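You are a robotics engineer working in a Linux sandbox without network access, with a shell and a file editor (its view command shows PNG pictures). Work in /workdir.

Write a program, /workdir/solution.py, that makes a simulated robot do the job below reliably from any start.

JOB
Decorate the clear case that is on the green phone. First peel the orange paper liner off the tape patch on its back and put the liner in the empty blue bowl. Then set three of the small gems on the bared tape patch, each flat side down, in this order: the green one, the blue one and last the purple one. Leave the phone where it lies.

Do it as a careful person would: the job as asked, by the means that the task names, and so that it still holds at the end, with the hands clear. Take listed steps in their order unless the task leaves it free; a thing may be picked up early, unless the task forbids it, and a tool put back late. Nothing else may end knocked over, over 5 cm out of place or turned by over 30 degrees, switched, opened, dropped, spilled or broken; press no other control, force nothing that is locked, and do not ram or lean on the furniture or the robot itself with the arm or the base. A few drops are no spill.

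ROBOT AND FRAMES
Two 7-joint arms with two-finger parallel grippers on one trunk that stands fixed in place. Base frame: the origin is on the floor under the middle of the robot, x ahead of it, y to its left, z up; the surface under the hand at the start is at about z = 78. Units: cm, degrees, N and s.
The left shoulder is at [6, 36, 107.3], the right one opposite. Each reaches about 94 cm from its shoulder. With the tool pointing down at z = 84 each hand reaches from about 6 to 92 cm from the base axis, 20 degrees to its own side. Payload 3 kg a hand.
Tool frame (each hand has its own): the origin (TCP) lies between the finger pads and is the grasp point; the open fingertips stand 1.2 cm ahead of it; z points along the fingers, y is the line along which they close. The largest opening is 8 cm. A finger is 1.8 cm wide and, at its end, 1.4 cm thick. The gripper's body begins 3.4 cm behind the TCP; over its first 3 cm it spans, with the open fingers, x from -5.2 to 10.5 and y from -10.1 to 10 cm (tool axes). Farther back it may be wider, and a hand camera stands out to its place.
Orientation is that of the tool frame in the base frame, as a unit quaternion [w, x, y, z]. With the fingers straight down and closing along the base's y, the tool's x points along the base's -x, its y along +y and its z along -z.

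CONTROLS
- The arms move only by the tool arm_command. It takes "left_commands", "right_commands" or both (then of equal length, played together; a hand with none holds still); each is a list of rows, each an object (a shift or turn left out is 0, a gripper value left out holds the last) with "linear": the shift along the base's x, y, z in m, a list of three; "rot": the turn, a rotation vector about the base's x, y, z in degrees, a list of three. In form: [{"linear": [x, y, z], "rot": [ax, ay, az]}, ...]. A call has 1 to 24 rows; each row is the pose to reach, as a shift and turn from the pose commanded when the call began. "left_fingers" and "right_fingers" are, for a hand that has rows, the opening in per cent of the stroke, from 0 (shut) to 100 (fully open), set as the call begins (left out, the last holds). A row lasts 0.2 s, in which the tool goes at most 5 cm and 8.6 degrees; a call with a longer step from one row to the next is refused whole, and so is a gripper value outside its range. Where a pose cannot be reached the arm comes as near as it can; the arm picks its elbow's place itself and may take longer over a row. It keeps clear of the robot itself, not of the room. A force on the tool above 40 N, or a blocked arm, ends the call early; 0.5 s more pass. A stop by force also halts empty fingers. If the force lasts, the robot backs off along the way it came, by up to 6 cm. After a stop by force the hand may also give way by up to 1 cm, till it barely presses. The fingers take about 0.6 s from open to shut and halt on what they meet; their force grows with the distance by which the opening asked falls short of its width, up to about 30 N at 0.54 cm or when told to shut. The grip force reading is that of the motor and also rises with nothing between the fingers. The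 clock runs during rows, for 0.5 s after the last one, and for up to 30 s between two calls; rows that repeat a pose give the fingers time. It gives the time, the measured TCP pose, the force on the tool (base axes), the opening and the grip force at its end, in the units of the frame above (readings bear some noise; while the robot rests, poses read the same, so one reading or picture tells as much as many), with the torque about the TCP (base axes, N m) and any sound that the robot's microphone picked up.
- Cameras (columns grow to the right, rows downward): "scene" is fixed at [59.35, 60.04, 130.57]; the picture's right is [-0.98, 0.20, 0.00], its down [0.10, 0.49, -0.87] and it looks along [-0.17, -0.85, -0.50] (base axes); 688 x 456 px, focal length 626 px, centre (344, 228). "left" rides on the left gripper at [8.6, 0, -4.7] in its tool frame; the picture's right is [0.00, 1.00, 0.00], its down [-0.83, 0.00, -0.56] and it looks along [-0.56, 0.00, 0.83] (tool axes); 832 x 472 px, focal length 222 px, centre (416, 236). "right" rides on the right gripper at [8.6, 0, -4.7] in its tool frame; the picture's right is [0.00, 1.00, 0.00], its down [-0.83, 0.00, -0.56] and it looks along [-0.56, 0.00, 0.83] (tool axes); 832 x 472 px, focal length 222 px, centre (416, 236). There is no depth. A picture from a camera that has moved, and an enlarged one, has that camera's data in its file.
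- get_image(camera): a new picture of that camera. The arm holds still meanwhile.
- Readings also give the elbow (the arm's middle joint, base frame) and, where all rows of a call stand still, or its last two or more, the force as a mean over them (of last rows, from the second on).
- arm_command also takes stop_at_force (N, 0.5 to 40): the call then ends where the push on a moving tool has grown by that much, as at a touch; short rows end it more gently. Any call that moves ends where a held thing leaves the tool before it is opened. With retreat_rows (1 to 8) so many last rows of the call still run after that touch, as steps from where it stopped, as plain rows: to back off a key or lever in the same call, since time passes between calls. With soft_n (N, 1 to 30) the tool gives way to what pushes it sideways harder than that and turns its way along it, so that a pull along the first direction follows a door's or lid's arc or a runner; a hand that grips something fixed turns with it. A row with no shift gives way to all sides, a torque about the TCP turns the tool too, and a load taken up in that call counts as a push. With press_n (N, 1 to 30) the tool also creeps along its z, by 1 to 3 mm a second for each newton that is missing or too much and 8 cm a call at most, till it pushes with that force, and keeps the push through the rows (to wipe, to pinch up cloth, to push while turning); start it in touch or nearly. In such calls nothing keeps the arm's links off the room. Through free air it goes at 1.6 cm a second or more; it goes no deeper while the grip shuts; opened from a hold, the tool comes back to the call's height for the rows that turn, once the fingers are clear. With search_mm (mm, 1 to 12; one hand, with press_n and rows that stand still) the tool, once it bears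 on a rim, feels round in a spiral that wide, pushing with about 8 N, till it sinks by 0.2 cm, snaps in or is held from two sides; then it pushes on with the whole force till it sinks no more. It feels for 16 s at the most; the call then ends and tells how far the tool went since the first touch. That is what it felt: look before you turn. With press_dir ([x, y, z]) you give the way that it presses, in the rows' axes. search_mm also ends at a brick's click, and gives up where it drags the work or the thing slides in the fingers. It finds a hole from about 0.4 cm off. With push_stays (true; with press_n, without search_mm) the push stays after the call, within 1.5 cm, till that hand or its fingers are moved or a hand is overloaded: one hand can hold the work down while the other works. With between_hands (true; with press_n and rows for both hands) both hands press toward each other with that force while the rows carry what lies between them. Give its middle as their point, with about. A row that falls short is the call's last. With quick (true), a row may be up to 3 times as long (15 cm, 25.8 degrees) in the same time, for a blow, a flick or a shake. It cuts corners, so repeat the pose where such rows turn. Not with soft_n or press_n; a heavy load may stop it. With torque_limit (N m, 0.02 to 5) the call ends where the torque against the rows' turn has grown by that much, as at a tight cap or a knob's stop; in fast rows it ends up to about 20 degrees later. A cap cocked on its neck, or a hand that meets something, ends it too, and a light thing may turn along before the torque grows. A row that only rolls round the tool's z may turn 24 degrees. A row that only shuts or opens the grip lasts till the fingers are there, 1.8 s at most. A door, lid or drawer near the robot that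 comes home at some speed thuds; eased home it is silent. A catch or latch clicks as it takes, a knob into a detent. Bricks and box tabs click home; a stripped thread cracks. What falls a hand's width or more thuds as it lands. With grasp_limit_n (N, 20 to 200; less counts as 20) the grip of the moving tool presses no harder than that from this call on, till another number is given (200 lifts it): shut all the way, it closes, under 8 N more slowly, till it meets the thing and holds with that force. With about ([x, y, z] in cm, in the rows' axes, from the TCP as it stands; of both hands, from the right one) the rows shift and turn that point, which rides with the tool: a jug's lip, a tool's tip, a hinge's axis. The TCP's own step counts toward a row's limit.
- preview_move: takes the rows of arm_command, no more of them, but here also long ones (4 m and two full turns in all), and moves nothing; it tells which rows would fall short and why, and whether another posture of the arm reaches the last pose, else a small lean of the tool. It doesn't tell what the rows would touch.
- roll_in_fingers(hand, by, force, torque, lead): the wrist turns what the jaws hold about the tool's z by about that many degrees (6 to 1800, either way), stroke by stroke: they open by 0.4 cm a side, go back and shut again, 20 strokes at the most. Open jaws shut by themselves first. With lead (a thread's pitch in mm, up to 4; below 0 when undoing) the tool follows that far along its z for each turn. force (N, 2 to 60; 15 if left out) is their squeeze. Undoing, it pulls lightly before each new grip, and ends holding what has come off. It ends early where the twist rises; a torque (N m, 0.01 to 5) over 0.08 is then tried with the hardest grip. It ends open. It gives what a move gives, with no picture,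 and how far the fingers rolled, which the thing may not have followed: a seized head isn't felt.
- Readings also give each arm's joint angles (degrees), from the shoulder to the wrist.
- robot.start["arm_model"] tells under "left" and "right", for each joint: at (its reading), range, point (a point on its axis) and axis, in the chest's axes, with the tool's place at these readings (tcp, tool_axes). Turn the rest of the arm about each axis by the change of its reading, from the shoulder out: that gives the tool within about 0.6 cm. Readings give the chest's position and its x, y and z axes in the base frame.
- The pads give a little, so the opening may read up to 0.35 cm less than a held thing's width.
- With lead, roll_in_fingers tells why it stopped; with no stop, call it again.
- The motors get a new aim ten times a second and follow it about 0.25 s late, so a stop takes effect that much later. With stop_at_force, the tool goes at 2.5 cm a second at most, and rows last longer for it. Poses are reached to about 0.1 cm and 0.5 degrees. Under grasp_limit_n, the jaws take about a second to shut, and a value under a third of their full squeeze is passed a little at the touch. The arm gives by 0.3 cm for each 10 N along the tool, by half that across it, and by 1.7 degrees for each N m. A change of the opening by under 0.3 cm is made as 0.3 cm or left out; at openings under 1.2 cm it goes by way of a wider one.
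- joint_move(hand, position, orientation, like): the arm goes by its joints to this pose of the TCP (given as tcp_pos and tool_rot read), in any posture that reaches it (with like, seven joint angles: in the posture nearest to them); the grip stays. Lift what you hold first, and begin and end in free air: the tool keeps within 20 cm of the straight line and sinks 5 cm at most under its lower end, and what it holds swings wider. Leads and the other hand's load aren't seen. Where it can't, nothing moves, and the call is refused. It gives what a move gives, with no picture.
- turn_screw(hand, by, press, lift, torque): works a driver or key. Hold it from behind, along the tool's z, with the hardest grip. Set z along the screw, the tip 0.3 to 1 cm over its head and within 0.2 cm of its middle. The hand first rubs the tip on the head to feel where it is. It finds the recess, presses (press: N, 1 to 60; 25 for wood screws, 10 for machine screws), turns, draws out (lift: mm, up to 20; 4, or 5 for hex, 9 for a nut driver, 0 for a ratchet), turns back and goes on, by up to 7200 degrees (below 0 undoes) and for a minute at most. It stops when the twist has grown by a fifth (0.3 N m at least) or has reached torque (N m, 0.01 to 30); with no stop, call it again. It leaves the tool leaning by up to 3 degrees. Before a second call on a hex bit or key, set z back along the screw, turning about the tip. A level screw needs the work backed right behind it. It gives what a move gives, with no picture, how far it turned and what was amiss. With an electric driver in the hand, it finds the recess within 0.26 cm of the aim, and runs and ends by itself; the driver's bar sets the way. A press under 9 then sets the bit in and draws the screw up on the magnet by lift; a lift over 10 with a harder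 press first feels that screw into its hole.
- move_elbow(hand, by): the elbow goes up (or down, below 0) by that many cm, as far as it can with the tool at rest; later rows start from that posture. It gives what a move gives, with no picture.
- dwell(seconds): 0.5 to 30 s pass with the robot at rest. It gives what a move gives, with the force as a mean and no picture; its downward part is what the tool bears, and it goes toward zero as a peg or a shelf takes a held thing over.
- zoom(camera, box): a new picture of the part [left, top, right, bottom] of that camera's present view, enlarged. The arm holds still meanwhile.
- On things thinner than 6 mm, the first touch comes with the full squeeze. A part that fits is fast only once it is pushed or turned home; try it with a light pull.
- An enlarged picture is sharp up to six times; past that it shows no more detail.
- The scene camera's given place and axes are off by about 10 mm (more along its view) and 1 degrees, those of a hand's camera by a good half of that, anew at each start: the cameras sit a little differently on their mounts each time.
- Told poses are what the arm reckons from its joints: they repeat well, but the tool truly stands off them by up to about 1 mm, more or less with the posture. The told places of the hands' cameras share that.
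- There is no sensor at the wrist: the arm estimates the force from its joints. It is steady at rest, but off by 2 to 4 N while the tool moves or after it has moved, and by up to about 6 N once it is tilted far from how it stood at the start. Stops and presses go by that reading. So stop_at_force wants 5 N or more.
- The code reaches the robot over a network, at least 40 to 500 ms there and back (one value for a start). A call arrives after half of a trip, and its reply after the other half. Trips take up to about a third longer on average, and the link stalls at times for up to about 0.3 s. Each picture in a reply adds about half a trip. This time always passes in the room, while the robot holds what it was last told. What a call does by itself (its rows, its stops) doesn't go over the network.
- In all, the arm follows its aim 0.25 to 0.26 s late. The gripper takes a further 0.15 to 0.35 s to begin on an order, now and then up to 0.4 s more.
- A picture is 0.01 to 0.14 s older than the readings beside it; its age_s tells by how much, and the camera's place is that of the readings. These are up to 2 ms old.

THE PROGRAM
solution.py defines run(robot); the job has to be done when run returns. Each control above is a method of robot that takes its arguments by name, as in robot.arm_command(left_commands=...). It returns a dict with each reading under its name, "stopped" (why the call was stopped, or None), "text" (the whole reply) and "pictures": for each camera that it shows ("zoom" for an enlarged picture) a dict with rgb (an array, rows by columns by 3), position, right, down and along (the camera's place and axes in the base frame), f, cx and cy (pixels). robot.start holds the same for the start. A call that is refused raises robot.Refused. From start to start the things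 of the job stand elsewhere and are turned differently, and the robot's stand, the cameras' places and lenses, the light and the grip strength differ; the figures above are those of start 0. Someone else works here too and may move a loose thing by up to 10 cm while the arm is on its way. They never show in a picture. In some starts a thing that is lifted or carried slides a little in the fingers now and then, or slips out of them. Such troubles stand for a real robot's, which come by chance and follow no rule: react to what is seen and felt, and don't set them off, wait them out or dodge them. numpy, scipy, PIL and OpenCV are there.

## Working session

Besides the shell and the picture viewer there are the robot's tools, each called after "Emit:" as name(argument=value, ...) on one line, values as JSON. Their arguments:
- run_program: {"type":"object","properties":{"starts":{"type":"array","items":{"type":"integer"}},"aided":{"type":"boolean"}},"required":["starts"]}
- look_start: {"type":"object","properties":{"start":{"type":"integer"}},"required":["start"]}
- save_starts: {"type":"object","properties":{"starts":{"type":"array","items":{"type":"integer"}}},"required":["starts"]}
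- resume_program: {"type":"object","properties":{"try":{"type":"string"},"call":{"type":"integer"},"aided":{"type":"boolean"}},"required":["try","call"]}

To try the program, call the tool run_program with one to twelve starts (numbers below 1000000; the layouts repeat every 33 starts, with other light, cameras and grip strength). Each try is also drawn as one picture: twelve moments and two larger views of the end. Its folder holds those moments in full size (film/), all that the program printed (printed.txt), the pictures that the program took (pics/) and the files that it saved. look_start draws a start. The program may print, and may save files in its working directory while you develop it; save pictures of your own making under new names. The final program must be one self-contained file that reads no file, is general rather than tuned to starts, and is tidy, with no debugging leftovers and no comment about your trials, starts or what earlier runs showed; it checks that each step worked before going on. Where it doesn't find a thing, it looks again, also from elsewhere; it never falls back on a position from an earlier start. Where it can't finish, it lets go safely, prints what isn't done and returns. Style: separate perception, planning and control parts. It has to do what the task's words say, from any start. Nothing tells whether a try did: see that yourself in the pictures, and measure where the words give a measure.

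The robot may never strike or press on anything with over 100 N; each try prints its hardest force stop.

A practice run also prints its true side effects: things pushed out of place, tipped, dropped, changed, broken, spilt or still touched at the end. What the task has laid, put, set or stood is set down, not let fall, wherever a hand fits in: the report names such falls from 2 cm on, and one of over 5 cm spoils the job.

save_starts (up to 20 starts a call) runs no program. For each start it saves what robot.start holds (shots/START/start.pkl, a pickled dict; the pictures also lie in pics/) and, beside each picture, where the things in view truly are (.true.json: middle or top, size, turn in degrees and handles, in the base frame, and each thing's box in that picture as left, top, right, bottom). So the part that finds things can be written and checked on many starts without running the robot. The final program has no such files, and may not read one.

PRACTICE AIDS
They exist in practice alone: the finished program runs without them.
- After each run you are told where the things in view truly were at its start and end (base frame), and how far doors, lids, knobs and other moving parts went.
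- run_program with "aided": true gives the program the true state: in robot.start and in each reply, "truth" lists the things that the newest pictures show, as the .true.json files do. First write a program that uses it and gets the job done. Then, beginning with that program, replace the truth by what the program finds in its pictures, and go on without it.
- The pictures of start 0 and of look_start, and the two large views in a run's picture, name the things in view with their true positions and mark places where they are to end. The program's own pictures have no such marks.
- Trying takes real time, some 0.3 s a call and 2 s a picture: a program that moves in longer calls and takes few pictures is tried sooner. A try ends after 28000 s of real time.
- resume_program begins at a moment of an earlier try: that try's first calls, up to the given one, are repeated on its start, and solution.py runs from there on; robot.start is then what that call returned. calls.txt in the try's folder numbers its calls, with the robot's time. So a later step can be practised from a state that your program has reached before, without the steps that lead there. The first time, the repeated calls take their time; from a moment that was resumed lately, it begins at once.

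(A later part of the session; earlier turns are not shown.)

Emit:
run_program(starts=[10,27,14,5,7,8,9,11], aided=true)

```text
start 10: the program ran to its end; ended at 369 s after 187 calls; force stops 0; side effects: none; picture: runs/030_start10/film.png
truly, at the start (base frame, cm): orange tape liner middle [68.6, 4.9, 79.0], its own corners [[63.2, 7.1, 79.0], [63.5, 2.0, 79.0], [74.0, 2.8, 79.0], [73.6, 7.9, 79.0]], 100% lying open; soaking bowl middle [40.0, -7.0, 81.0], turned -3.0 degrees; flat-back gem middle [79.9, -7.7, 78.2], turned 61.0 degrees; taped case back top [68.7, 5.0, 79.0], turned -86.0 degrees; flat-back gem middle [59.5, 25.4, 78.2], turned 160.0 degrees; flat-back gem middle [36.3, 9.7, 78.2], turned -42.0 degrees; spoon middle [60.5, 41.0, 78.9], turned -82.0 degrees; denim phone case middle [72.0, -28.5, 78.9], turned -89.0 degrees; yellow backdrop board middle [71.5, -33.5, 78.2], turned -91.0 degrees; denim pocket middle [67.2, -41.2, 78.6], its own corners [[63.0, -37.6, 78.5], [62.3, -43.6, 78.5], [67.2, -44.8, 78.8], [68.1, -37.6, 78.7]], 77% lying open; bead bowl middle [74.0, 41.0, 80.8], turned -90.0 degrees; water bead pouch middle [69.7, 16.4, 78.6]; brass jeans button middle [77.0, -41.5, 78.6], turned -90.0 degrees; clear phone case middle [69.9, 5.1, 78.5], turned -86.0 degrees; phone middle [69.9, 5.1, 78.5], turned -86.0 degrees; loaded glue stick middle [69.8, -61.4, 90.7], slid to 0.0 (shut 0.0, open 4.6)
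truly, at the end (base frame, cm): orange tape liner middle [40.1, -6.7, 79.9], its own corners [[37.8, -3.4, 81.5], [37.4, -2.6, 80.5], [40.2, -11.8, 80.2], [44.6, -9.5, 80.5]], 63% lying open; soaking bowl middle [40.0, -7.0, 81.0], turned -3.0 degrees; flat-back gem middle [65.6, 5.1, 79.3], turned 38.0 degrees; taped case back top [68.7, 5.1, 79.0], turned -87.0 degrees; flat-back gem middle [68.4, 4.9, 79.3], turned 177.0 degrees; flat-back gem middle [71.3, 5.4, 79.3], turned -97.0 degrees; glue gun plug middle [60.0, -74.2, 93.4], turned 180.0 degrees; spoon middle [60.5, 41.0, 78.9], turned -82.0 degrees; loaded glue stick middle [69.8, -61.4, 90.7], slid to 0.0 (shut 0.0, open 4.6); denim pocket middle [67.2, -41.2, 78.6], its own corners [[63.0, -37.6, 78.5], [62.3, -43.6, 78.5], [67.2, -44.8, 78.8], [68.1, -37.6, 78.7]], 77% lying open; glue gun switch middle [75.6, -60.4, 89.0], slid to -0.0 (shut 0.0, open 0.8); glue gun cord middle [62.2, -70.5, 80.7]; glue gun middle [73.2, -60.8, 84.2], turned 10.0 degrees; bead bowl middle [74.0, 41.0, 80.8], turned -90.0 degrees; glue gun trigger middle [74.2, -60.7, 82.7], slid to -0.0 (shut 0.0, open 1.1); yellow backdrop board middle [71.5, -33.5, 78.2], turned -91.0 degrees
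truly, parts that move: loaded glue stick slides from 0 (shut) to 46 (open) mm: 0 at the start, 0 to 0 on the way, 0 at the end; glue gun switch slides from 0 (shut) to 8 (open) mm: -0 at the start, -0 to -0 on the way, -0 at the end; glue gun trigger slides from 0 (shut) to 11 (open) mm: -0 at the start, -0 to -0 on the way, -0 at the end; rubber roll turns from 0 (shut) to 360 (open) degrees: 0 at the start, 0 to 0 on the way, 0 at the end; phone power key slides from 0 (shut) to 0 (open) mm: -0 at the start, -0 to -0 on the way, -0 at the end; phone volume down key slides from 0 (shut) to 0 (open) mm: -0 at the start, -0 to -0 on the way, -0 at the end; phone volume up key slides from 0 (shut) to 0 (open) mm: -0 at the start, -0 to -0 on the way, -0 at the end; volume up key cover slides from 0 (shut) to 1 (open) mm: -0 at the start, -0 to -0 on the way, -0 at the end
The liner is in the bowl and the three gems are on the tape.

start 27: the program ran to its end; ended at 365 s after 179 calls; force stops 0; side effects: none; picture: runs/030_start27/film.png
truly, at the start (base frame, cm): orange tape liner middle [63.6, 4.9, 79.0], its own corners [[58.2, 7.1, 79.0], [58.5, 2.0, 79.0], [69.0, 2.8, 79.0], [68.6, 7.9, 79.0]], 100% lying open; soaking bowl middle [34.6, -1.3, 81.0], turned 85.0 degrees; flat-back gem middle [56.7, -3.6, 78.2], turned 16.0 degrees; taped case back top [63.7, 5.0, 79.0], turned -86.0 degrees; flat-back gem middle [49.9, 25.8, 78.2], turned -71.0 degrees; flat-back gem middle [28.8, 9.0, 78.2], turned -123.0 degrees; denim phone case middle [67.0, -28.5, 78.9], turned -89.0 degrees; yellow backdrop board middle [66.5, -33.5, 78.2], turned -91.0 degrees; spoon middle [55.5, 41.0, 78.9], turned -82.0 degrees; bead bowl middle [69.0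, 41.0, 80.8], turned -90.0 degrees; clear phone case middle [64.9, 5.1, 78.5], turned -86.0 degrees; phone middle [64.9, 5.1, 78.5], turned -86.0 degrees; denim pocket middle [62.2, -41.2, 78.6], its own corners [[58.0, -37.6, 78.5], [57.3, -43.6, 78.5], [62.2, -44.8, 78.8], [63.1, -37.6, 78.7]], 77% lying open; brass jeans button middle [72.0, -41.5, 78.6], turned -90.0 degrees; flat-back gem middle [87.1, -13.2, 78.6], turned -39.0 degrees; flat-back gem middle [88.5, -17.3, 78.6], turned -90.0 degrees
truly, at the end (base frame, cm): orange tape liner middle [34.9, -1.7, 80.6], its own corners [[31.9, 1.1, 78.7], [31.6, 1.7, 80.9], [36.7, -6.6, 82.4], [39.9, -3.0, 81.9]], 62% lying open; soaking bowl middle [34.6, -1.3, 81.0], turned 85.0 degrees; flat-back gem middle [60.5, 4.6, 79.3], turned 59.0 degrees; taped case back top [63.6, 4.9, 79.0], turned -85.0 degrees; flat-back gem middle [63.3, 4.8, 79.3], turned -53.0 degrees; flat-back gem middle [66.3, 5.1, 79.3], turned 112.0 degrees; loaded glue stick middle [64.8, -61.4, 90.7], slid to 0.0 (shut 0.0, open 4.6); spoon middle [55.5, 41.0, 78.9], turned -82.0 degrees; glue gun plug middle [55.0, -74.2, 93.4], turned 180.0 degrees; denim pocket middle [62.2, -41.2, 78.6], its own corners [[58.0, -37.6, 78.5], [57.3, -43.6, 78.5], [62.2, -44.8, 78.8], [63.1, -37.6, 78.7]], 77% lying open; glue gun switch middle [70.6, -60.4, 89.0], slid to -0.0 (shut 0.0, open 0.8); glue gun middle [68.2, -60.8, 84.2], turned 10.0 degrees; bead bowl middle [69.0, 41.0, 80.8], turned -90.0 degrees; glue gun cord middle [57.2, -70.5, 80.7]; glue gun trigger middle [69.2, -60.7, 82.7], slid to -0.0 (shut 0.0, open 1.1); yellow backdrop board middle [66.5, -33.5, 78.2], turned -91.0 degrees
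truly, parts that move: loaded glue stick slides from 0 (shut) to 46 (open) mm: 0 at the start, 0 to 0 on the way, 0 at the end; glue gun trigger slides from 0 (shut) to 11 (open) mm: -0 at the start, -0 to -0 on the way, -0 at the end; rubber roll turns from 0 (shut) to 360 (open) degrees: 0 at the start, 0 to 0 on the way, 0 at the end; glue gun switch slides from 0 (shut) to 8 (open) mm: -0 at the start, -0 to -0 on the way, -0 at the end; phone power key slides from 0 (shut) to 0 (open) mm: -0 at the start, -0 to -0 on the way, -0 at the end; power key cover slides from 0 (shut) to 1 (open) mm: -0 at the start, -0 to -0 on the way, -0 at the end; phone volume down key slides from 0 (shut) to 0 (open) mm: -0 at the start, -0 to -0 on the way, -0 at the end; phone volume up key slides from 0 (shut) to 0 (open) mm: -0 at the start, -0 to -0 on the way, -0 at the end
The liner is in the bowl and the three gems are on the tape.

start 14: the program ran to its end; ended at 319 s after 185 calls; force stops 0; side effects: none; picture: runs/030_start14/film.png
truly, at the start (base frame, cm): orange tape liner middle [58.6, 4.9, 79.0], its own corners [[53.1, 7.1, 79.0], [53.5, 2.0, 79.0], [64.0, 2.8, 79.0], [63.6, 7.9, 79.0]], 100% lying open; soaking bowl middle [38.9, 11.2, 81.0], turned -68.0 degrees; flat-back gem middle [62.4, -10.2, 78.2], turned 16.0 degrees; taped case back top [58.7, 5.0, 79.0], turned -86.0 degrees; flat-back gem middle [24.5, 19.8, 78.2], turned -154.0 degrees; flat-back gem middle [42.0, 0.0, 78.2], turned -71.0 degrees; bead bowl middle [64.0, 41.0, 80.8], turned -90.0 degrees; spoon middle [50.5, 41.0, 78.9], turned -82.0 degrees; water bead pouch middle [59.7, 16.4, 78.6]; denim phone case middle [62.0, -28.5, 78.9], turned -89.0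 degrees; dry beads jar lid middle [81.0, 44.0, 83.0], turned -90.0 degrees; dry beads jar middle [81.0, 44.0, 80.6], turned -90.0 degrees; charging pad middle [83.0, 28.5, 78.4], turned -90.0 degrees; yellow backdrop board middle [61.5, -33.5, 78.2], turned -91.0 degrees; clear phone case middle [59.9, 5.1, 78.5], turned -86.0 degrees; phone middle [59.9, 5.1, 78.5], turned -86.0 degrees
truly, at the end (base frame, cm): orange tape liner middle [38.9, 11.4, 81.6], its own corners [[34.6, 8.3, 80.3], [35.7, 8.9, 82.6], [44.0, 13.7, 82.6], [40.9, 15.6, 80.1]], 41% lying open; soaking bowl middle [38.9, 11.2, 81.0], turned -68.0 degrees; flat-back gem middle [55.5, 4.5, 79.3], turned 3.0 degrees; taped case back top [58.5, 4.8, 79.0], turned -85.0 degrees; flat-back gem middle [58.4, 4.7, 79.3], turned 115.0 degrees; flat-back gem middle [61.4, 4.8, 79.3], turned 4.0 degrees; loaded glue stick middle [59.8, -61.4, 90.7], slid to 0.0 (shut 0.0, open 4.6); spoon middle [50.5, 41.0, 78.9], turned -82.0 degrees; glue gun plug middle [50.0, -74.2, 93.4], turned 180.0 degrees; glue gun switch middle [65.6, -60.4, 89.0], slid to -0.0 (shut 0.0, open 0.8); denim pocket middle [57.2, -41.1, 78.6], its own corners [[53.0, -37.6, 78.5], [52.3, -43.6, 78.5], [57.2, -44.8, 78.8], [58.1, -37.6, 78.7]], 77% lying open; glue gun middle [63.2, -60.8, 84.2], turned 10.0 degrees; bead bowl middle [64.0, 41.0, 80.8], turned -90.0 degrees; glue gun trigger middle [64.2, -60.6, 82.7], slid to -0.0 (shut 0.0, open 1.1); glue gun cord middle [52.2, -70.5, 80.7]; yellow backdrop board middle [61.5, -33.5, 78.2], turned -91.0 degrees
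truly, parts that move: loaded glue stick slides from 0 (shut) to 46 (open) mm: 0 at the start, 0 to 0 on the way, 0 at the end; glue gun switch slides from 0 (shut) to 8 (open) mm: -0 at the start, -0 to -0 on the way, -0 at the end; glue gun trigger slides from 0 (shut) to 11 (open) mm: -0 at the start, -0 to -0 on the way, -0 at the end; rubber roll turns from 0 (shut) to 360 (open) degrees: 0 at the start, 0 to 0 on the way, 0 at the end; phone power key slides from 0 (shut) to 0 (open) mm: -0 at the start, -0 to -0 on the way, -0 at the end; kitchen scale tare button slides from 0 (shut) to 2 (open) mm: -0 at the start, -0 to -0 on the way, -0 at the end; phone volume down key slides from 0 (shut) to 0 (open) mm: -0 at the start, -0 to -0 on the way, -0 at the end; power key cover slides from 0 (shut) to 1 (open) mm: -0 at the start, -0 to -0 on the way, -0 at the end
The liner is in the bowl and the three gems are on the tape.

start 5: the program ran to its end; ended at 156 s after 134 calls; force stops 0; side effects: none; picture: runs/030_start5/film.png
truly, at the start (base frame, cm): orange tape liner middle [63.6, 4.9, 79.0], its own corners [[58.2, 7.1, 79.0], [58.5, 2.0, 79.0], [69.0, 2.8, 79.0], [68.6, 7.9, 79.0]], 100% lying open; soaking bowl middle [37.1, -28.2, 81.0], turned -99.0 degrees; flat-back gem middle [76.3, 3.3, 78.2], turned 5.0 degrees; taped case back top [63.7, 5.0, 79.0], turned -86.0 degrees; flat-back gem middle [48.8, 36.5, 78.2], turned -90.0 degrees; flat-back gem middle [53.6, 5.7, 78.2], turned -51.0 degrees; denim phone case middle [67.0, -28.5, 78.9], turned -89.0 degrees; water bead pouch middle [64.7, 16.4, 78.6]; yellow backdrop board middle [66.5, -33.5, 78.2], turned -91.0 degrees; spoon middle [55.5, 41.0, 78.9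], turned -82.0 degrees; bead bowl middle [69.0, 41.0, 80.8], turned -90.0 degrees; denim pocket middle [62.2, -41.2, 78.6], its own corners [[58.0, -37.6, 78.5], [57.3, -43.6, 78.5], [62.2, -44.8, 78.8], [63.1, -37.6, 78.7]], 77% lying open; clear phone case middle [64.9, 5.1, 78.5], turned -86.0 degrees; phone middle [64.9, 5.1, 78.5], turned -86.0 degrees; brass jeans button middle [72.0, -41.5, 78.6], turned -90.0 degrees; charging pad middle [88.0, 28.5, 78.4], turned -90.0 degrees
truly, at the end (base frame, cm): orange tape liner middle [63.6, 4.9, 79.0], its own corners [[58.2, 7.1, 79.0], [58.5, 2.0, 79.0], [69.0, 2.8, 79.0], [68.6, 7.9, 79.0]], 100% lying open; soaking bowl middle [37.1, -28.2, 81.0], turned -99.0 degrees; flat-back gem middle [76.3, 3.3, 78.2], turned 5.0 degrees; taped case back top [63.7, 5.0, 79.0], turned -86.0 degrees; flat-back gem middle [48.8, 36.5, 78.2], turned -90.0 degrees; flat-back gem middle [53.6, 5.7, 78.2], turned -51.0 degrees; loaded glue stick middle [64.8, -61.4, 90.7], slid to 0.0 (shut 0.0, open 4.6); spoon middle [55.5, 41.0, 78.9], turned -82.0 degrees; glue gun plug middle [55.0, -74.2, 93.4], turned 180.0 degrees; denim pocket middle [62.2, -41.2, 78.6], its own corners [[58.0, -37.6, 78.5], [57.3, -43.6, 78.5], [62.2, -44.8, 78.8], [63.1, -37.6, 78.7]], 77% lying open; glue gun switch middle [70.6, -60.4, 89.0], slid to -0.0 (shut 0.0, open 0.8); glue gun middle [68.2, -60.8, 84.2], turned 10.0 degrees; glue gun cord middle [57.2, -70.5, 80.7]; bead bowl middle [69.0, 41.0, 80.8], turned -90.0 degrees; yellow backdrop board middle [66.5, -33.5, 78.2], turned -91.0 degrees; brass jeans button middle [72.0, -41.5, 78.6], turned -90.0 degrees
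truly, parts that move: loaded glue stick slides from 0 (shut) to 46 (open) mm: 0 at the start, 0 to 0 on the way, 0 at the end; glue gun switch slides from 0 (shut) to 8 (open) mm: -0 at the start, -0 to -0 on the way, -0 at the end; rubber roll turns from 0 (shut) to 360 (open) degrees: 0 at the start, 0 to 0 on the way, 0 at the end; phone power key slides from 0 (shut) to 0 (open) mm: -0 at the start, -0 to -0 on the way, -0 at the end; power key cover slides from 0 (shut) to 1 (open) mm: -0 at the start, -0 to -0 on the way, -0 at the end; glue gun trigger slides from 0 (shut) to 11 (open) mm: -0 at the start, -0 to -0 on the way, -0 at the end
Trying again: the liner was not seen from enough sides.
Trying again: the liner was not seen from enough sides.
Trying again: the liner was not seen from enough sides.
Trying again: the liner was not seen from enough sides.
Trying again: the liner was not seen from enough sides.
Trying again: the liner was not seen from enough sides.
Trying again: the liner was not seen from enough sides.
Trying again: the liner was not seen from enough sides.
Trying again: the liner was not seen from enough sides.
Gave up: the liner was not seen from enough sides. Not done: put the liner in the bowl; set the green gem on the tape; set the blue gem on the tape; set the purple gem on the tape.

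start 7: the program ran to its end; ended at 377 s after 182 calls; force stops 0; side effects: none; picture: runs/030_start7/film.png
truly, at the start (base frame, cm): orange tape liner middle [68.6, -0.1, 79.0], its own corners [[63.1, 2.1, 79.0], [63.5, -3.0, 79.0], [74.0, -2.2, 79.0], [73.6, 2.9, 79.0]], 100% lying open; soaking bowl middle [41.2, -35.7, 81.0], turned -134.0 degrees; flat-back gem middle [67.0, -10.3, 78.2], turned 91.0 degrees; taped case back top [68.7, 0.0, 79.0], turned -86.0 degrees; flat-back gem middle [50.5, 23.2, 78.2], turned 89.0 degrees; flat-back gem middle [32.7, 0.5, 78.2], turned 62.0 degrees; water bead pouch middle [69.7, 11.4, 78.6]; denim phone case middle [72.0, -33.5, 78.9], turned -89.0 degrees; spoon middle [60.5, 36.0, 78.9], turned -82.0 degrees; bead bowl middle [74.0, 36.0, 80.8], turned -90.0 degrees; yellow backdrop board middle [71.5, -38.5, 78.2], turned -91.0 degrees; clear phone case middle [69.9, 0.1, 78.5], turned -86.0 degrees; phone middle [69.9, 0.1, 78.5], turned -86.0 degrees; denim pocket middle [67.2, -46.1, 78.6], its own corners [[63.0, -42.6, 78.5], [62.3, -48.6, 78.5], [67.2, -49.8, 78.8], [68.1, -42.6, 78.7]], 77% lying open; charging pad middle [93.0, 23.5, 78.4], turned -90.0 degrees; brass jeans button middle [77.0, -46.5, 78.6], turned -90.0 degrees
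truly, at the end (base frame, cm): orange tape liner middle [41.1, -35.3, 80.2], its own corners [[36.8, -33.1, 80.2], [37.1, -35.3, 79.7], [45.5, -38.3, 80.2], [45.7, -33.2, 80.4]], 70% lying open; soaking bowl middle [41.2, -35.7, 81.0], turned -134.0 degrees; flat-back gem middle [65.7, -0.8, 79.3], turned 78.0 degrees; taped case back top [68.7, -0.5, 79.0], turned -84.0 degrees; flat-back gem middle [68.6, -0.4, 79.3], turned 114.0 degrees; flat-back gem middle [71.5, 0.0, 79.3], turned 52.0 degrees; spoon middle [60.5, 36.0, 78.9], turned -82.0 degrees; denim pocket middle [67.2, -46.1, 78.6], its own corners [[63.0, -42.6, 78.5], [62.3, -48.6, 78.5], [67.2, -49.8, 78.8], [68.1, -42.6, 78.7]], 77% lying open; loaded glue stick middle [69.8, -66.4, 90.7], slid to 0.0 (shut 0.0, open 4.6); glue gun plug middle [60.0, -79.2, 93.4], turned 180.0 degrees; yellow backdrop board middle [71.5, -38.5, 78.2], turned -91.0 degrees; glue gun switch middle [75.6, -65.4, 89.0], slid to -0.0 (shut 0.0, open 0.8); glue gun middle [73.2, -65.8, 84.2], turned 10.0 degrees; denim phone case middle [72.0, -33.5, 78.9], turned -89.0 degrees; bead bowl middle [74.0, 36.0, 80.8], turned -90.0 degrees; glue gun cord middle [62.2, -75.5, 80.7]
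truly, parts that move: loaded glue stick slides from 0 (shut) to 46 (open) mm: 0 at the start, 0 to 0 on the way, 0 at the end; rubber roll turns from 0 (shut) to 360 (open) degrees: 0 at the start, 0 to 0 on the way, 0 at the end; phone power key slides from 0 (shut) to 0 (open) mm: -0 at the start, -0 to -0 on the way, -0 at the end; glue gun switch slides from 0 (shut) to 8 (open) mm: -0 at the start, -0 to -0 on the way, -0 at the end; glue gun trigger slides from 0 (shut) to 11 (open) mm: -0 at the start, -0 to -0 on the way, -0 at the end; kitchen scale tare button slides from 0 (shut) to 2 (open) mm: -0 at the start, -0 to -0 on the way, -0 at the end
The liner is in the bowl and the three gems are on the tape.

start 8: the program ran to its end; ended at 363 s after 181 calls; force stops 1, the hardest at 40 N; side effects: none; picture: runs/030_start8/film.png
truly, at the start (base frame, cm): orange tape liner middle [63.6, -0.1, 79.0], its own corners [[58.1, 2.1, 79.0], [58.5, -3.0, 79.0], [69.0, -2.2, 79.0], [68.6, 2.9, 79.0]], 100% lying open; soaking bowl middle [43.9, -38.8, 81.0], turned 93.0 degrees; flat-back gem middle [48.4, -11.9, 78.2], turned -51.0 degrees; taped case back top [63.7, 0.0, 79.0], turned -86.0 degrees; flat-back gem middle [41.0, 20.1, 78.2], turned 21.0 degrees; flat-back gem middle [26.4, 2.6, 78.2], turned -124.0 degrees; spoon middle [55.5, 36.0, 78.9], turned -82.0 degrees; water bead pouch middle [64.7, 11.4, 78.6]; bead bowl middle [69.0, 36.0, 80.8], turned -90.0 degrees; denim phone case middle [67.0, -33.5, 78.9], turned -89.0 degrees; yellow backdrop board middle [66.5, -38.5, 78.2], turned -91.0 degrees; denim pocket middle [62.2, -46.1, 78.6], its own corners [[58.0, -42.6, 78.5], [57.3, -48.6, 78.5], [62.2,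 -49.8, 78.8], [63.1, -42.6, 78.7]], 77% lying open; clear phone case middle [64.9, 0.1, 78.5], turned -86.0 degrees; phone middle [64.9, 0.1, 78.5], turned -86.0 degrees; brass jeans button middle [72.0, -46.5, 78.6], turned -90.0 degrees; dry beads jar lid middle [86.0, 39.0, 83.0], turned -90.0 degrees
truly, at the end (base frame, cm): orange tape liner middle [44.2, -39.8, 81.3], its own corners [[39.5, -39.9, 79.8], [40.1, -43.0, 82.3], [49.4, -40.7, 82.9], [48.3, -36.3, 80.4]], 78% lying open; soaking bowl middle [43.9, -38.8, 81.0], turned 93.0 degrees; flat-back gem middle [60.6, -0.4, 79.3], turned -75.0 degrees; taped case back top [63.6, -0.1, 79.0], turned -86.0 degrees; flat-back gem middle [63.4, -0.2, 79.3], turned -32.0 degrees; loaded glue stick middle [64.8, -66.4, 90.7], slid to 0.0 (shut 0.0, open 4.6); denim pocket middle [62.2, -46.1, 78.6], its own corners [[58.0, -42.6, 78.5], [57.3, -48.6, 78.5], [62.2, -49.8, 78.8], [63.1, -42.6, 78.7]], 77% lying open; spoon middle [55.5, 36.0, 78.9], turned -82.0 degrees; left filming lamp switch middle [37.8, -80.9, 110.3], turned to 7.0 degrees (shut -7.0, open 7.0); glue gun switch middle [70.6, -65.4, 89.0], slid to -0.0 (shut 0.0, open 0.8); yellow backdrop board middle [66.5, -38.5, 78.2], turned -91.0 degrees; right filming lamp switch middle [34.2, -80.9, 110.3], turned to 7.0 degrees (shut -7.0, open 7.0); glue gun middle [68.2, -65.8, 84.2], turned 10.0 degrees; kitchen scale tare button middle [66.4, 63.5, 79.9], slid to -0.0 (shut 0.0, open 0.2); bead bowl middle [69.0, 36.0, 80.8], turned -90.0 degrees; denim phone case middle [67.0, -33.5, 78.9], turned -89.0 degrees
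truly, parts that move: loaded glue stick slides from 0 (shut) to 46 (open) mm: 0 at the start, 0 to 0 on the way, 0 at the end; left filming lamp switch turns from -7 (shut) to 7 (open) degrees: 7 at the start, 7 to 7 on the way, 7 at the end; glue gun switch slides from 0 (shut) to 8 (open) mm: -0 at the start, -0 to -0 on the way, -0 at the end; rubber roll turns from 0 (shut) to 360 (open) degrees: 0 at the start, 0 to 0 on the way, 0 at the end; phone power key slides from 0 (shut) to 0 (open) mm: -0 at the start, -0 to -0 on the way, -0 at the end; right filming lamp switch turns from -7 (shut) to 7 (open) degrees: 7 at the start, 7 to 7 on the way, 7 at the end; kitchen scale tare button slides from 0 (shut) to 2 (open) mm: -0 at the start, -0 to -0 on the way, -0 at the end; glue gun trigger slides from 0 (shut) to 11 (open) mm: -0 at the start, -0 to -0 on the way, -0 at the end
The liner is in the bowl and the three gems are on the tape.

start 9: the program ran to its end; ended at 143 s after 86 calls; force stops 0; side effects: none; picture: runs/030_start9/film.png
truly, at the start (base frame, cm): orange tape liner middle [63.6, 4.9, 79.0], its own corners [[58.1, 7.1, 79.0], [58.5, 2.0, 79.0], [69.0, 2.8, 79.0], [68.6, 7.9, 79.0]], 100% lying open; soaking bowl middle [40.1, -32.1, 81.0], turned -155.0 degrees; flat-back gem middle [59.4, -11.2, 78.2], turned -127.0 degrees; taped case back top [63.7, 5.0, 79.0], turned -86.0 degrees; flat-back gem middle [35.9, 17.5, 78.2], turned -3.0 degrees; flat-back gem middle [42.0, 3.0, 78.2], turned 17.0 degrees; water bead pouch middle [64.7, 16.4, 78.6]; spoon middle [55.5, 41.0, 78.9], turned -82.0 degrees; clear phone case middle [64.9, 5.1, 78.5], turned -86.0 degrees; phone middle [64.9, 5.1, 78.5],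 turned -86.0 degrees; denim phone case middle [67.0, -28.5, 78.9], turned -89.0 degrees; bead bowl middle [69.0, 41.0, 80.8], turned -90.0 degrees; yellow backdrop board middle [66.5, -33.5, 78.2], turned -91.0 degrees; denim pocket middle [62.2, -41.1, 78.6], its own corners [[58.0, -37.6, 78.5], [57.3, -43.6, 78.5], [62.2, -44.8, 78.8], [63.1, -37.6, 78.7]], 77% lying open; brass jeans button middle [72.0, -41.5, 78.6], turned -90.0 degrees; rubber hand roller middle [85.1, 2.9, 78.8], turned -86.0 degrees
truly, at the end (base frame, cm): orange tape liner middle [41.3, -32.0, 80.0], its own corners [[43.3, -28.7, 78.7], [43.5, -28.6, 82.4], [36.4, -33.6, 80.7], [40.3, -36.9, 81.0]], 62% lying open; soaking bowl middle [41.2, -31.6, 81.0], turned -154.0 degrees; flat-back gem middle [59.4, -11.2, 78.2], turned -127.0 degrees; taped case back top [63.7, 4.9, 79.0], turned -85.0 degrees; flat-back gem middle [35.9, 17.5, 78.2], turned -3.0 degrees; flat-back gem middle [42.0, 3.0, 78.2], turned 17.0 degrees; loaded glue stick middle [64.8, -61.4, 90.7], slid to 0.0 (shut 0.0, open 4.6); spoon middle [55.5, 41.0, 78.9], turned -82.0 degrees; glue gun plug middle [55.0, -74.2, 93.4], turned 180.0 degrees; denim pocket middle [62.2, -41.1, 78.6], its own corners [[58.0, -37.6, 78.5], [57.3, -43.6, 78.5], [62.2, -44.8, 78.8], [63.1, -37.6, 78.7]], 77% lying open; glue gun switch middle [70.6, -60.4, 89.0], slid to -0.0 (shut 0.0, open 0.8); glue gun middle [68.2, -60.8, 84.2], turned 10.0 degrees; glue gun cord middle [57.2, -70.5, 80.7]; bead bowl middle [69.0, 41.0, 80.8], turned -90.0 degrees; glue gun trigger middle [69.2, -60.6, 82.7], slid to -0.0 (shut 0.0, open 1.1); yellow backdrop board middle [66.5, -33.5, 78.2], turned -91.0 degrees
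truly, parts that move: loaded glue stick slides from 0 (shut) to 46 (open) mm: 0 at the start, 0 to 0 on the way, 0 at the end; glue gun switch slides from 0 (shut) to 8 (open) mm: -0 at the start, -0 to -0 on the way, -0 at the end; rubber roll turns from 0 (shut) to 360 (open) degrees: 0 at the start, 0 to 0 on the way, 0 at the end; phone power key slides from 0 (shut) to 0 (open) mm: -0 at the start, -0 to -0 on the way, -0 at the end; glue gun trigger slides from 0 (shut) to 11 (open) mm: -0 at the start, -0 to -0 on the way, -0 at the end
Trying again: the left hand fell short of its goal.
Trying again: the left hand fell short of its goal.
Trying again: the left hand fell short of its goal.
Trying again: the left hand fell short of its goal.
Trying again: the left hand fell short of its goal.
Trying again: the left hand fell short of its goal.
Trying again: the left hand fell short of its goal.
Trying again: the left hand fell short of its goal.
Trying again: the left hand fell short of its goal.
Gave up: the left hand fell short of its goal. Not done: put the liner in the bowl; set the green gem on the tape; set the blue gem on the tape; set the purple gem on the tape.

start 11: the program ran to its end; ended at 334 s after 182 calls; force stops 0; side effects: none; picture: runs/030_start11/film.png
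truly, at the start (base frame, cm): orange tape liner middle [63.6, 4.9, 79.0], its own corners [[58.2, 7.1, 79.0], [58.5, 2.0, 79.0], [69.0, 2.8, 79.0], [68.6, 7.9, 79.0]], 100% lying open; soaking bowl middle [40.5, -19.8, 81.0], turned -82.0 degrees; flat-back gem middle [77.4, 3.7, 78.2], turned 14.0 degrees; taped case back top [63.7, 5.0, 79.0], turned -86.0 degrees; flat-back gem middle [44.8, 11.9, 78.2], turned 88.0 degrees; flat-back gem middle [41.5, 8.6, 78.2], turned 26.0 degrees; denim phone case middle [67.0, -28.5, 78.9], turned -89.0 degrees; yellow backdrop board middle [66.5, -33.5, 78.2], turned -91.0 degrees; water bead pouch middle [64.7, 16.4, 78.6]; denim pocket middle [62.2, -41.2, 78.6], its own corners [[58.0, -37.6, 78.5], [57.3, -43.6, 78.5], [62.2, -44.8, 78.8], [63.1, -37.6, 78.7]], 77% lying open; spoon middle [55.5, 41.0, 78.9], turned -82.0 degrees; flat-back gem middle [87.1, -13.2, 78.6], turned -39.0 degrees; brass jeans button middle [72.0, -41.5, 78.6], turned -90.0 degrees; flat-back gem middle [88.5, -17.3, 78.6], turned -90.0 degrees; clear phone case middle [64.9, 5.1, 78.5], turned -86.0 degrees; gem dish middle [88.5, -15.0, 78.7], turned -90.0 degrees
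truly, at the end (base frame, cm): orange tape liner middle [40.8, -20.1, 80.9], its own corners [[38.9, -16.6, 78.7], [38.0, -16.5, 79.7], [41.1, -25.4, 81.9], [45.4, -22.7, 82.3]], 72% lying open; soaking bowl middle [40.5, -19.8, 81.0], turned -82.0 degrees; flat-back gem middle [60.2, 4.8, 79.3], turned 39.0 degrees; taped case back top [63.3, 4.9, 79.0], turned -86.0 degrees; flat-back gem middle [63.0, 4.9, 79.3], turned 93.0 degrees; flat-back gem middle [65.8, 5.1, 79.3], turned -23.0 degrees; loaded glue stick middle [64.8, -61.4, 90.7], slid to 0.0 (shut 0.0, open 4.6); spoon middle [55.5, 41.0, 78.9], turned -82.0 degrees; glue gun plug middle [55.0, -74.2, 93.4], turned 180.0 degrees; denim pocket middle [62.2, -41.2, 78.6], its own corners [[58.0, -37.6, 78.5], [57.3, -43.6, 78.5], [62.2, -44.8, 78.8], [63.1, -37.6, 78.7]], 77% lying open; glue gun switch middle [70.6, -60.4, 89.0], slid to -0.0 (shut 0.0, open 0.8); glue gun middle [68.2, -60.8, 84.2], turned 10.0 degrees; glue gun cord middle [57.2, -70.5, 80.7]; bead bowl middle [69.0, 41.0, 80.8], turned -90.0 degrees; glue gun trigger middle [69.2, -60.7, 82.7], slid to -0.0 (shut 0.0, open 1.1); yellow backdrop board middle [66.5, -33.5, 78.2], turned -91.0 degrees
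truly, parts that move: glue gun trigger slides from 0 (shut) to 11 (open) mm: -0 at the start, -0 to -0 on the way, -0 at the end; rubber roll turns from 0 (shut) to 360 (open) degrees: 0 at the start, 0 to 0 on the way, 0 at the end; loaded glue stick slides from 0 (shut) to 46 (open) mm: 0 at the start, 0 to 0 on the way, 0 at the end; glue gun switch slides from 0 (shut) to 8 (open) mm: -0 at the start, -0 to -0 on the way, -0 at the end; phone power key slides from 0 (shut) to 0 (open) mm: -0 at the start, -0 to -0 on the way, -0 at the end; power key cover slides from 0 (shut) to 1 (open) mm: -0 at the start, -0 to -0 on the way, -0 at the end; volume down key cover slides from 0 (shut) to 1 (open) mm: -0 at the start, -0 to -0 on the way, -0 at the end; kitchen scale tare button slides from 0 (shut) to 2 (open) mm: -0 at the start, -0 to -0 on the way, -0 at the end
The liner is in the bowl and the three gems are on the tape.
```

```bash
cd /workdir; head -14 runs/030_start5/log.txt | cut -c1-150; grep -n "calibrate\|MOUNT" runs/030_start5/log.txt | head -5; echo; awk '/> lay_liner/{f=1} f' runs/030_start9/log.txt | head -16 | cut -c1-330; echo; grep -B3 -A2 "40 N" runs/030_start8/log.txt | cut -c1-200; grep ^SET runs/030_start8/log.txt | tail -1; ls runs/030_start5/pics | grep png | head -20 | tr '\n' ' '
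```

```text
> calibrate ['left']
  2.4 r n9   -> 43.97,-47.95,101.98 y30 l0.0 gap 8.01 gf 0.0 F [0.0, -0.4, -1.5]  
  3.9 l n4 op8.00  -> 61.20,25.61,97.82 y0 l-0.1 gap 8.01 gf 0.0 F [1.6, -1.5, 0.4]  
> view_phone ['left']
  6.4 l n8   -> 64.50,4.06,91.99 y-28 l0.2 gap 8.01 gf 0.0 F [-0.3, -0.7, -1.6]  
PHONE [64.9, 5.1, 78.5] -86.0 seen [65.91  4.98] 4.4 16.7 8.3 off 0.0
  9.0 l n8   -> 63.44,4.87,92.99 y-84 l-0.1 gap 8.01 gf 0.1 F [0.4, -1.9, -1.0]  
  10.3 l n2   -> 63.39,4.72,85.12 y-83 l0.0 gap 8.01 gf 0.1 F [1.7, 0.6, -0.4]  
  12.8 l n8   -> 63.41,4.82,84.94 y-28 l0.1 gap 8.01 gf 0.1 F [-0.1, -0.7, -0.8]  
  15.6 l n8   -> 63.42,4.74,84.93 y26 l-0.3 gap 8.01 gf 0.0 F [1.0, -2.9, 0.8]  
  17.1 l n3   -> 63.38,4.84,92.99 y26 l0.0 gap 8.01 gf 0.1 F [-0.2, -1.1, -1.3]  
TROUBLE in calibrate the liner was not seen from enough sides
> calibrate ['left']
  18.8 l n4 op8.00  -> 63.40,4.82,92.99 y26 l0.0 gap 8.01 gf 0.0 F [-0.1, -1.3, -1.0]  
1:> calibrate ['left']
12:TROUBLE in calibrate the liner was not seen from enough sides
13:> calibrate ['left']
23:TROUBLE in calibrate the liner was not seen from enough sides
24:> calibrate ['left']

> lay_liner_in_bowl ['left']
> view_bowl ['left']
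  105.8 l n18   -> 42.91,-30.71,94.73 y-58 l-0.1 gap 0.16 gf 19.9 F [-0.6, 1.4, 1.3]  ['left hand out of reach, approached as far as the arm can: row 16 (row 16: the arm would meet the other arm; short by 0.6 cm and 1.0 degrees)']
TROUBLE in view_bowl the left hand fell short of its goal
TROUBLE in lay_liner_in_bowl the left hand fell short of its goal
TROUBLE in remove_liner the left hand fell short of its goal
  111.2 l n24  {'stop_at_force': 5} -> 42.89,-30.72,89.99 y-59 l0.0 gap 0.16 gf 19.4 F [-0.5, 1.0, 1.1]  
  116.5 l n24  {'stop_at_force': 5} -> 42.86,-30.71,85.22 y-58 l-0.1 gap 0.16 gf 19.6 F [0.8, -0.1, 1.5]  
  121.9 l n24  {'stop_at_force': 5} -> 42.99,-30.70,80.43 y-59 l-0.1 gap 0.16 gf 19.5 F [-0.1, 1.9, 1.4]  
  123.9 l n14  {'stop_at_force': 5} -> 42.93,-30.78,79.91 y-58 l-0.1 gap 0.16 gf 19.4 F [-1.2, -0.2, 2.6] ft hand): the force on the tool changed by as much as was asked; the c 
  125.7 l n4 op2.70  -> 42.92,-30.78,79.89 y-58 l-0.1 gap 2.66 gf 0.1 F [0.2, 0.5, 2.4]  
  127.6 l n7   -> 42.85,-30.75,88.88 y-58 l0.0 gap 2.66 gf 0.0 F [1.1, 0.0, -1.5]  
> remove_liner []
> view_bowl ['left']
  128.8 l n5   -> 42.00,-32.03,91.49 y-60 l-0.1 gap 2.66 gf 0.1 F [0.2, -0.4, 2.2]  ['left hand out of reach, approached as far as the arm can: row 3 (row 3: the arm would meet the other arm; short by 1.6 cm and 1.0 degrees)']
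TROUBLE in view_bowl the left hand fell short of its goal

  310.4 r n4 op2.35  -> 26.48,2.64,78.06 y2 l0.1 gap 2.35 gf 0.1 F [-0.8, 0.5, 4.2]  
  312.2 r n4 op2.00  -> 26.48,2.63,78.06 y2 l0.1 gap 2.05 gf 0.1 F [-0.5, 0.8, 4.3]  
  314.3 r n4 op1.65  -> 26.48,2.63,78.06 y2 l0.1 gap 1.66 gf 0.5 F [-0.5, 1.0, 4.6]  
  315.7 r n4 op2.05  -> 26.45,2.60,78.06 y2 l-0.1 gap 2.06 gf 0.0 F [0.4, 0.1, -0.5] ght hand): the force on the tool passed its limit at 40 N (the reading 
  318.0 r n7   -> 26.43,2.64,78.69 y2 l-0.2 gap 2.06 gf 0.2 F [-1.2, 0.8, -2.7]  
  319.7 r n4 op2.07  -> 26.42,2.65,78.68 y2 l-0.2 gap 2.06 gf 0.0 F [-1.2, 0.8, -2.6]  
SET True {'green': [60.7, -0.4], 'blue': [63.6, -0.2], 'purple': [66.5, 0.0]} [([60.6, -0.4, 79.3], 0), ([63.4, -0.2, 79.3], 0), ([66.4, 0.1, 79.3], 0)]
000_left.png 000_right.png 000_scene.png 003_left.png 006_left.png 008_left.png 010_left.png 013_left.png 015_left.png 017_left.png 021_left.png 024_left.png 026_left.png 028_left.png 031_left.png 033_left.png 037_left.png 039_left.png 041_left.png 044_left.png 
```

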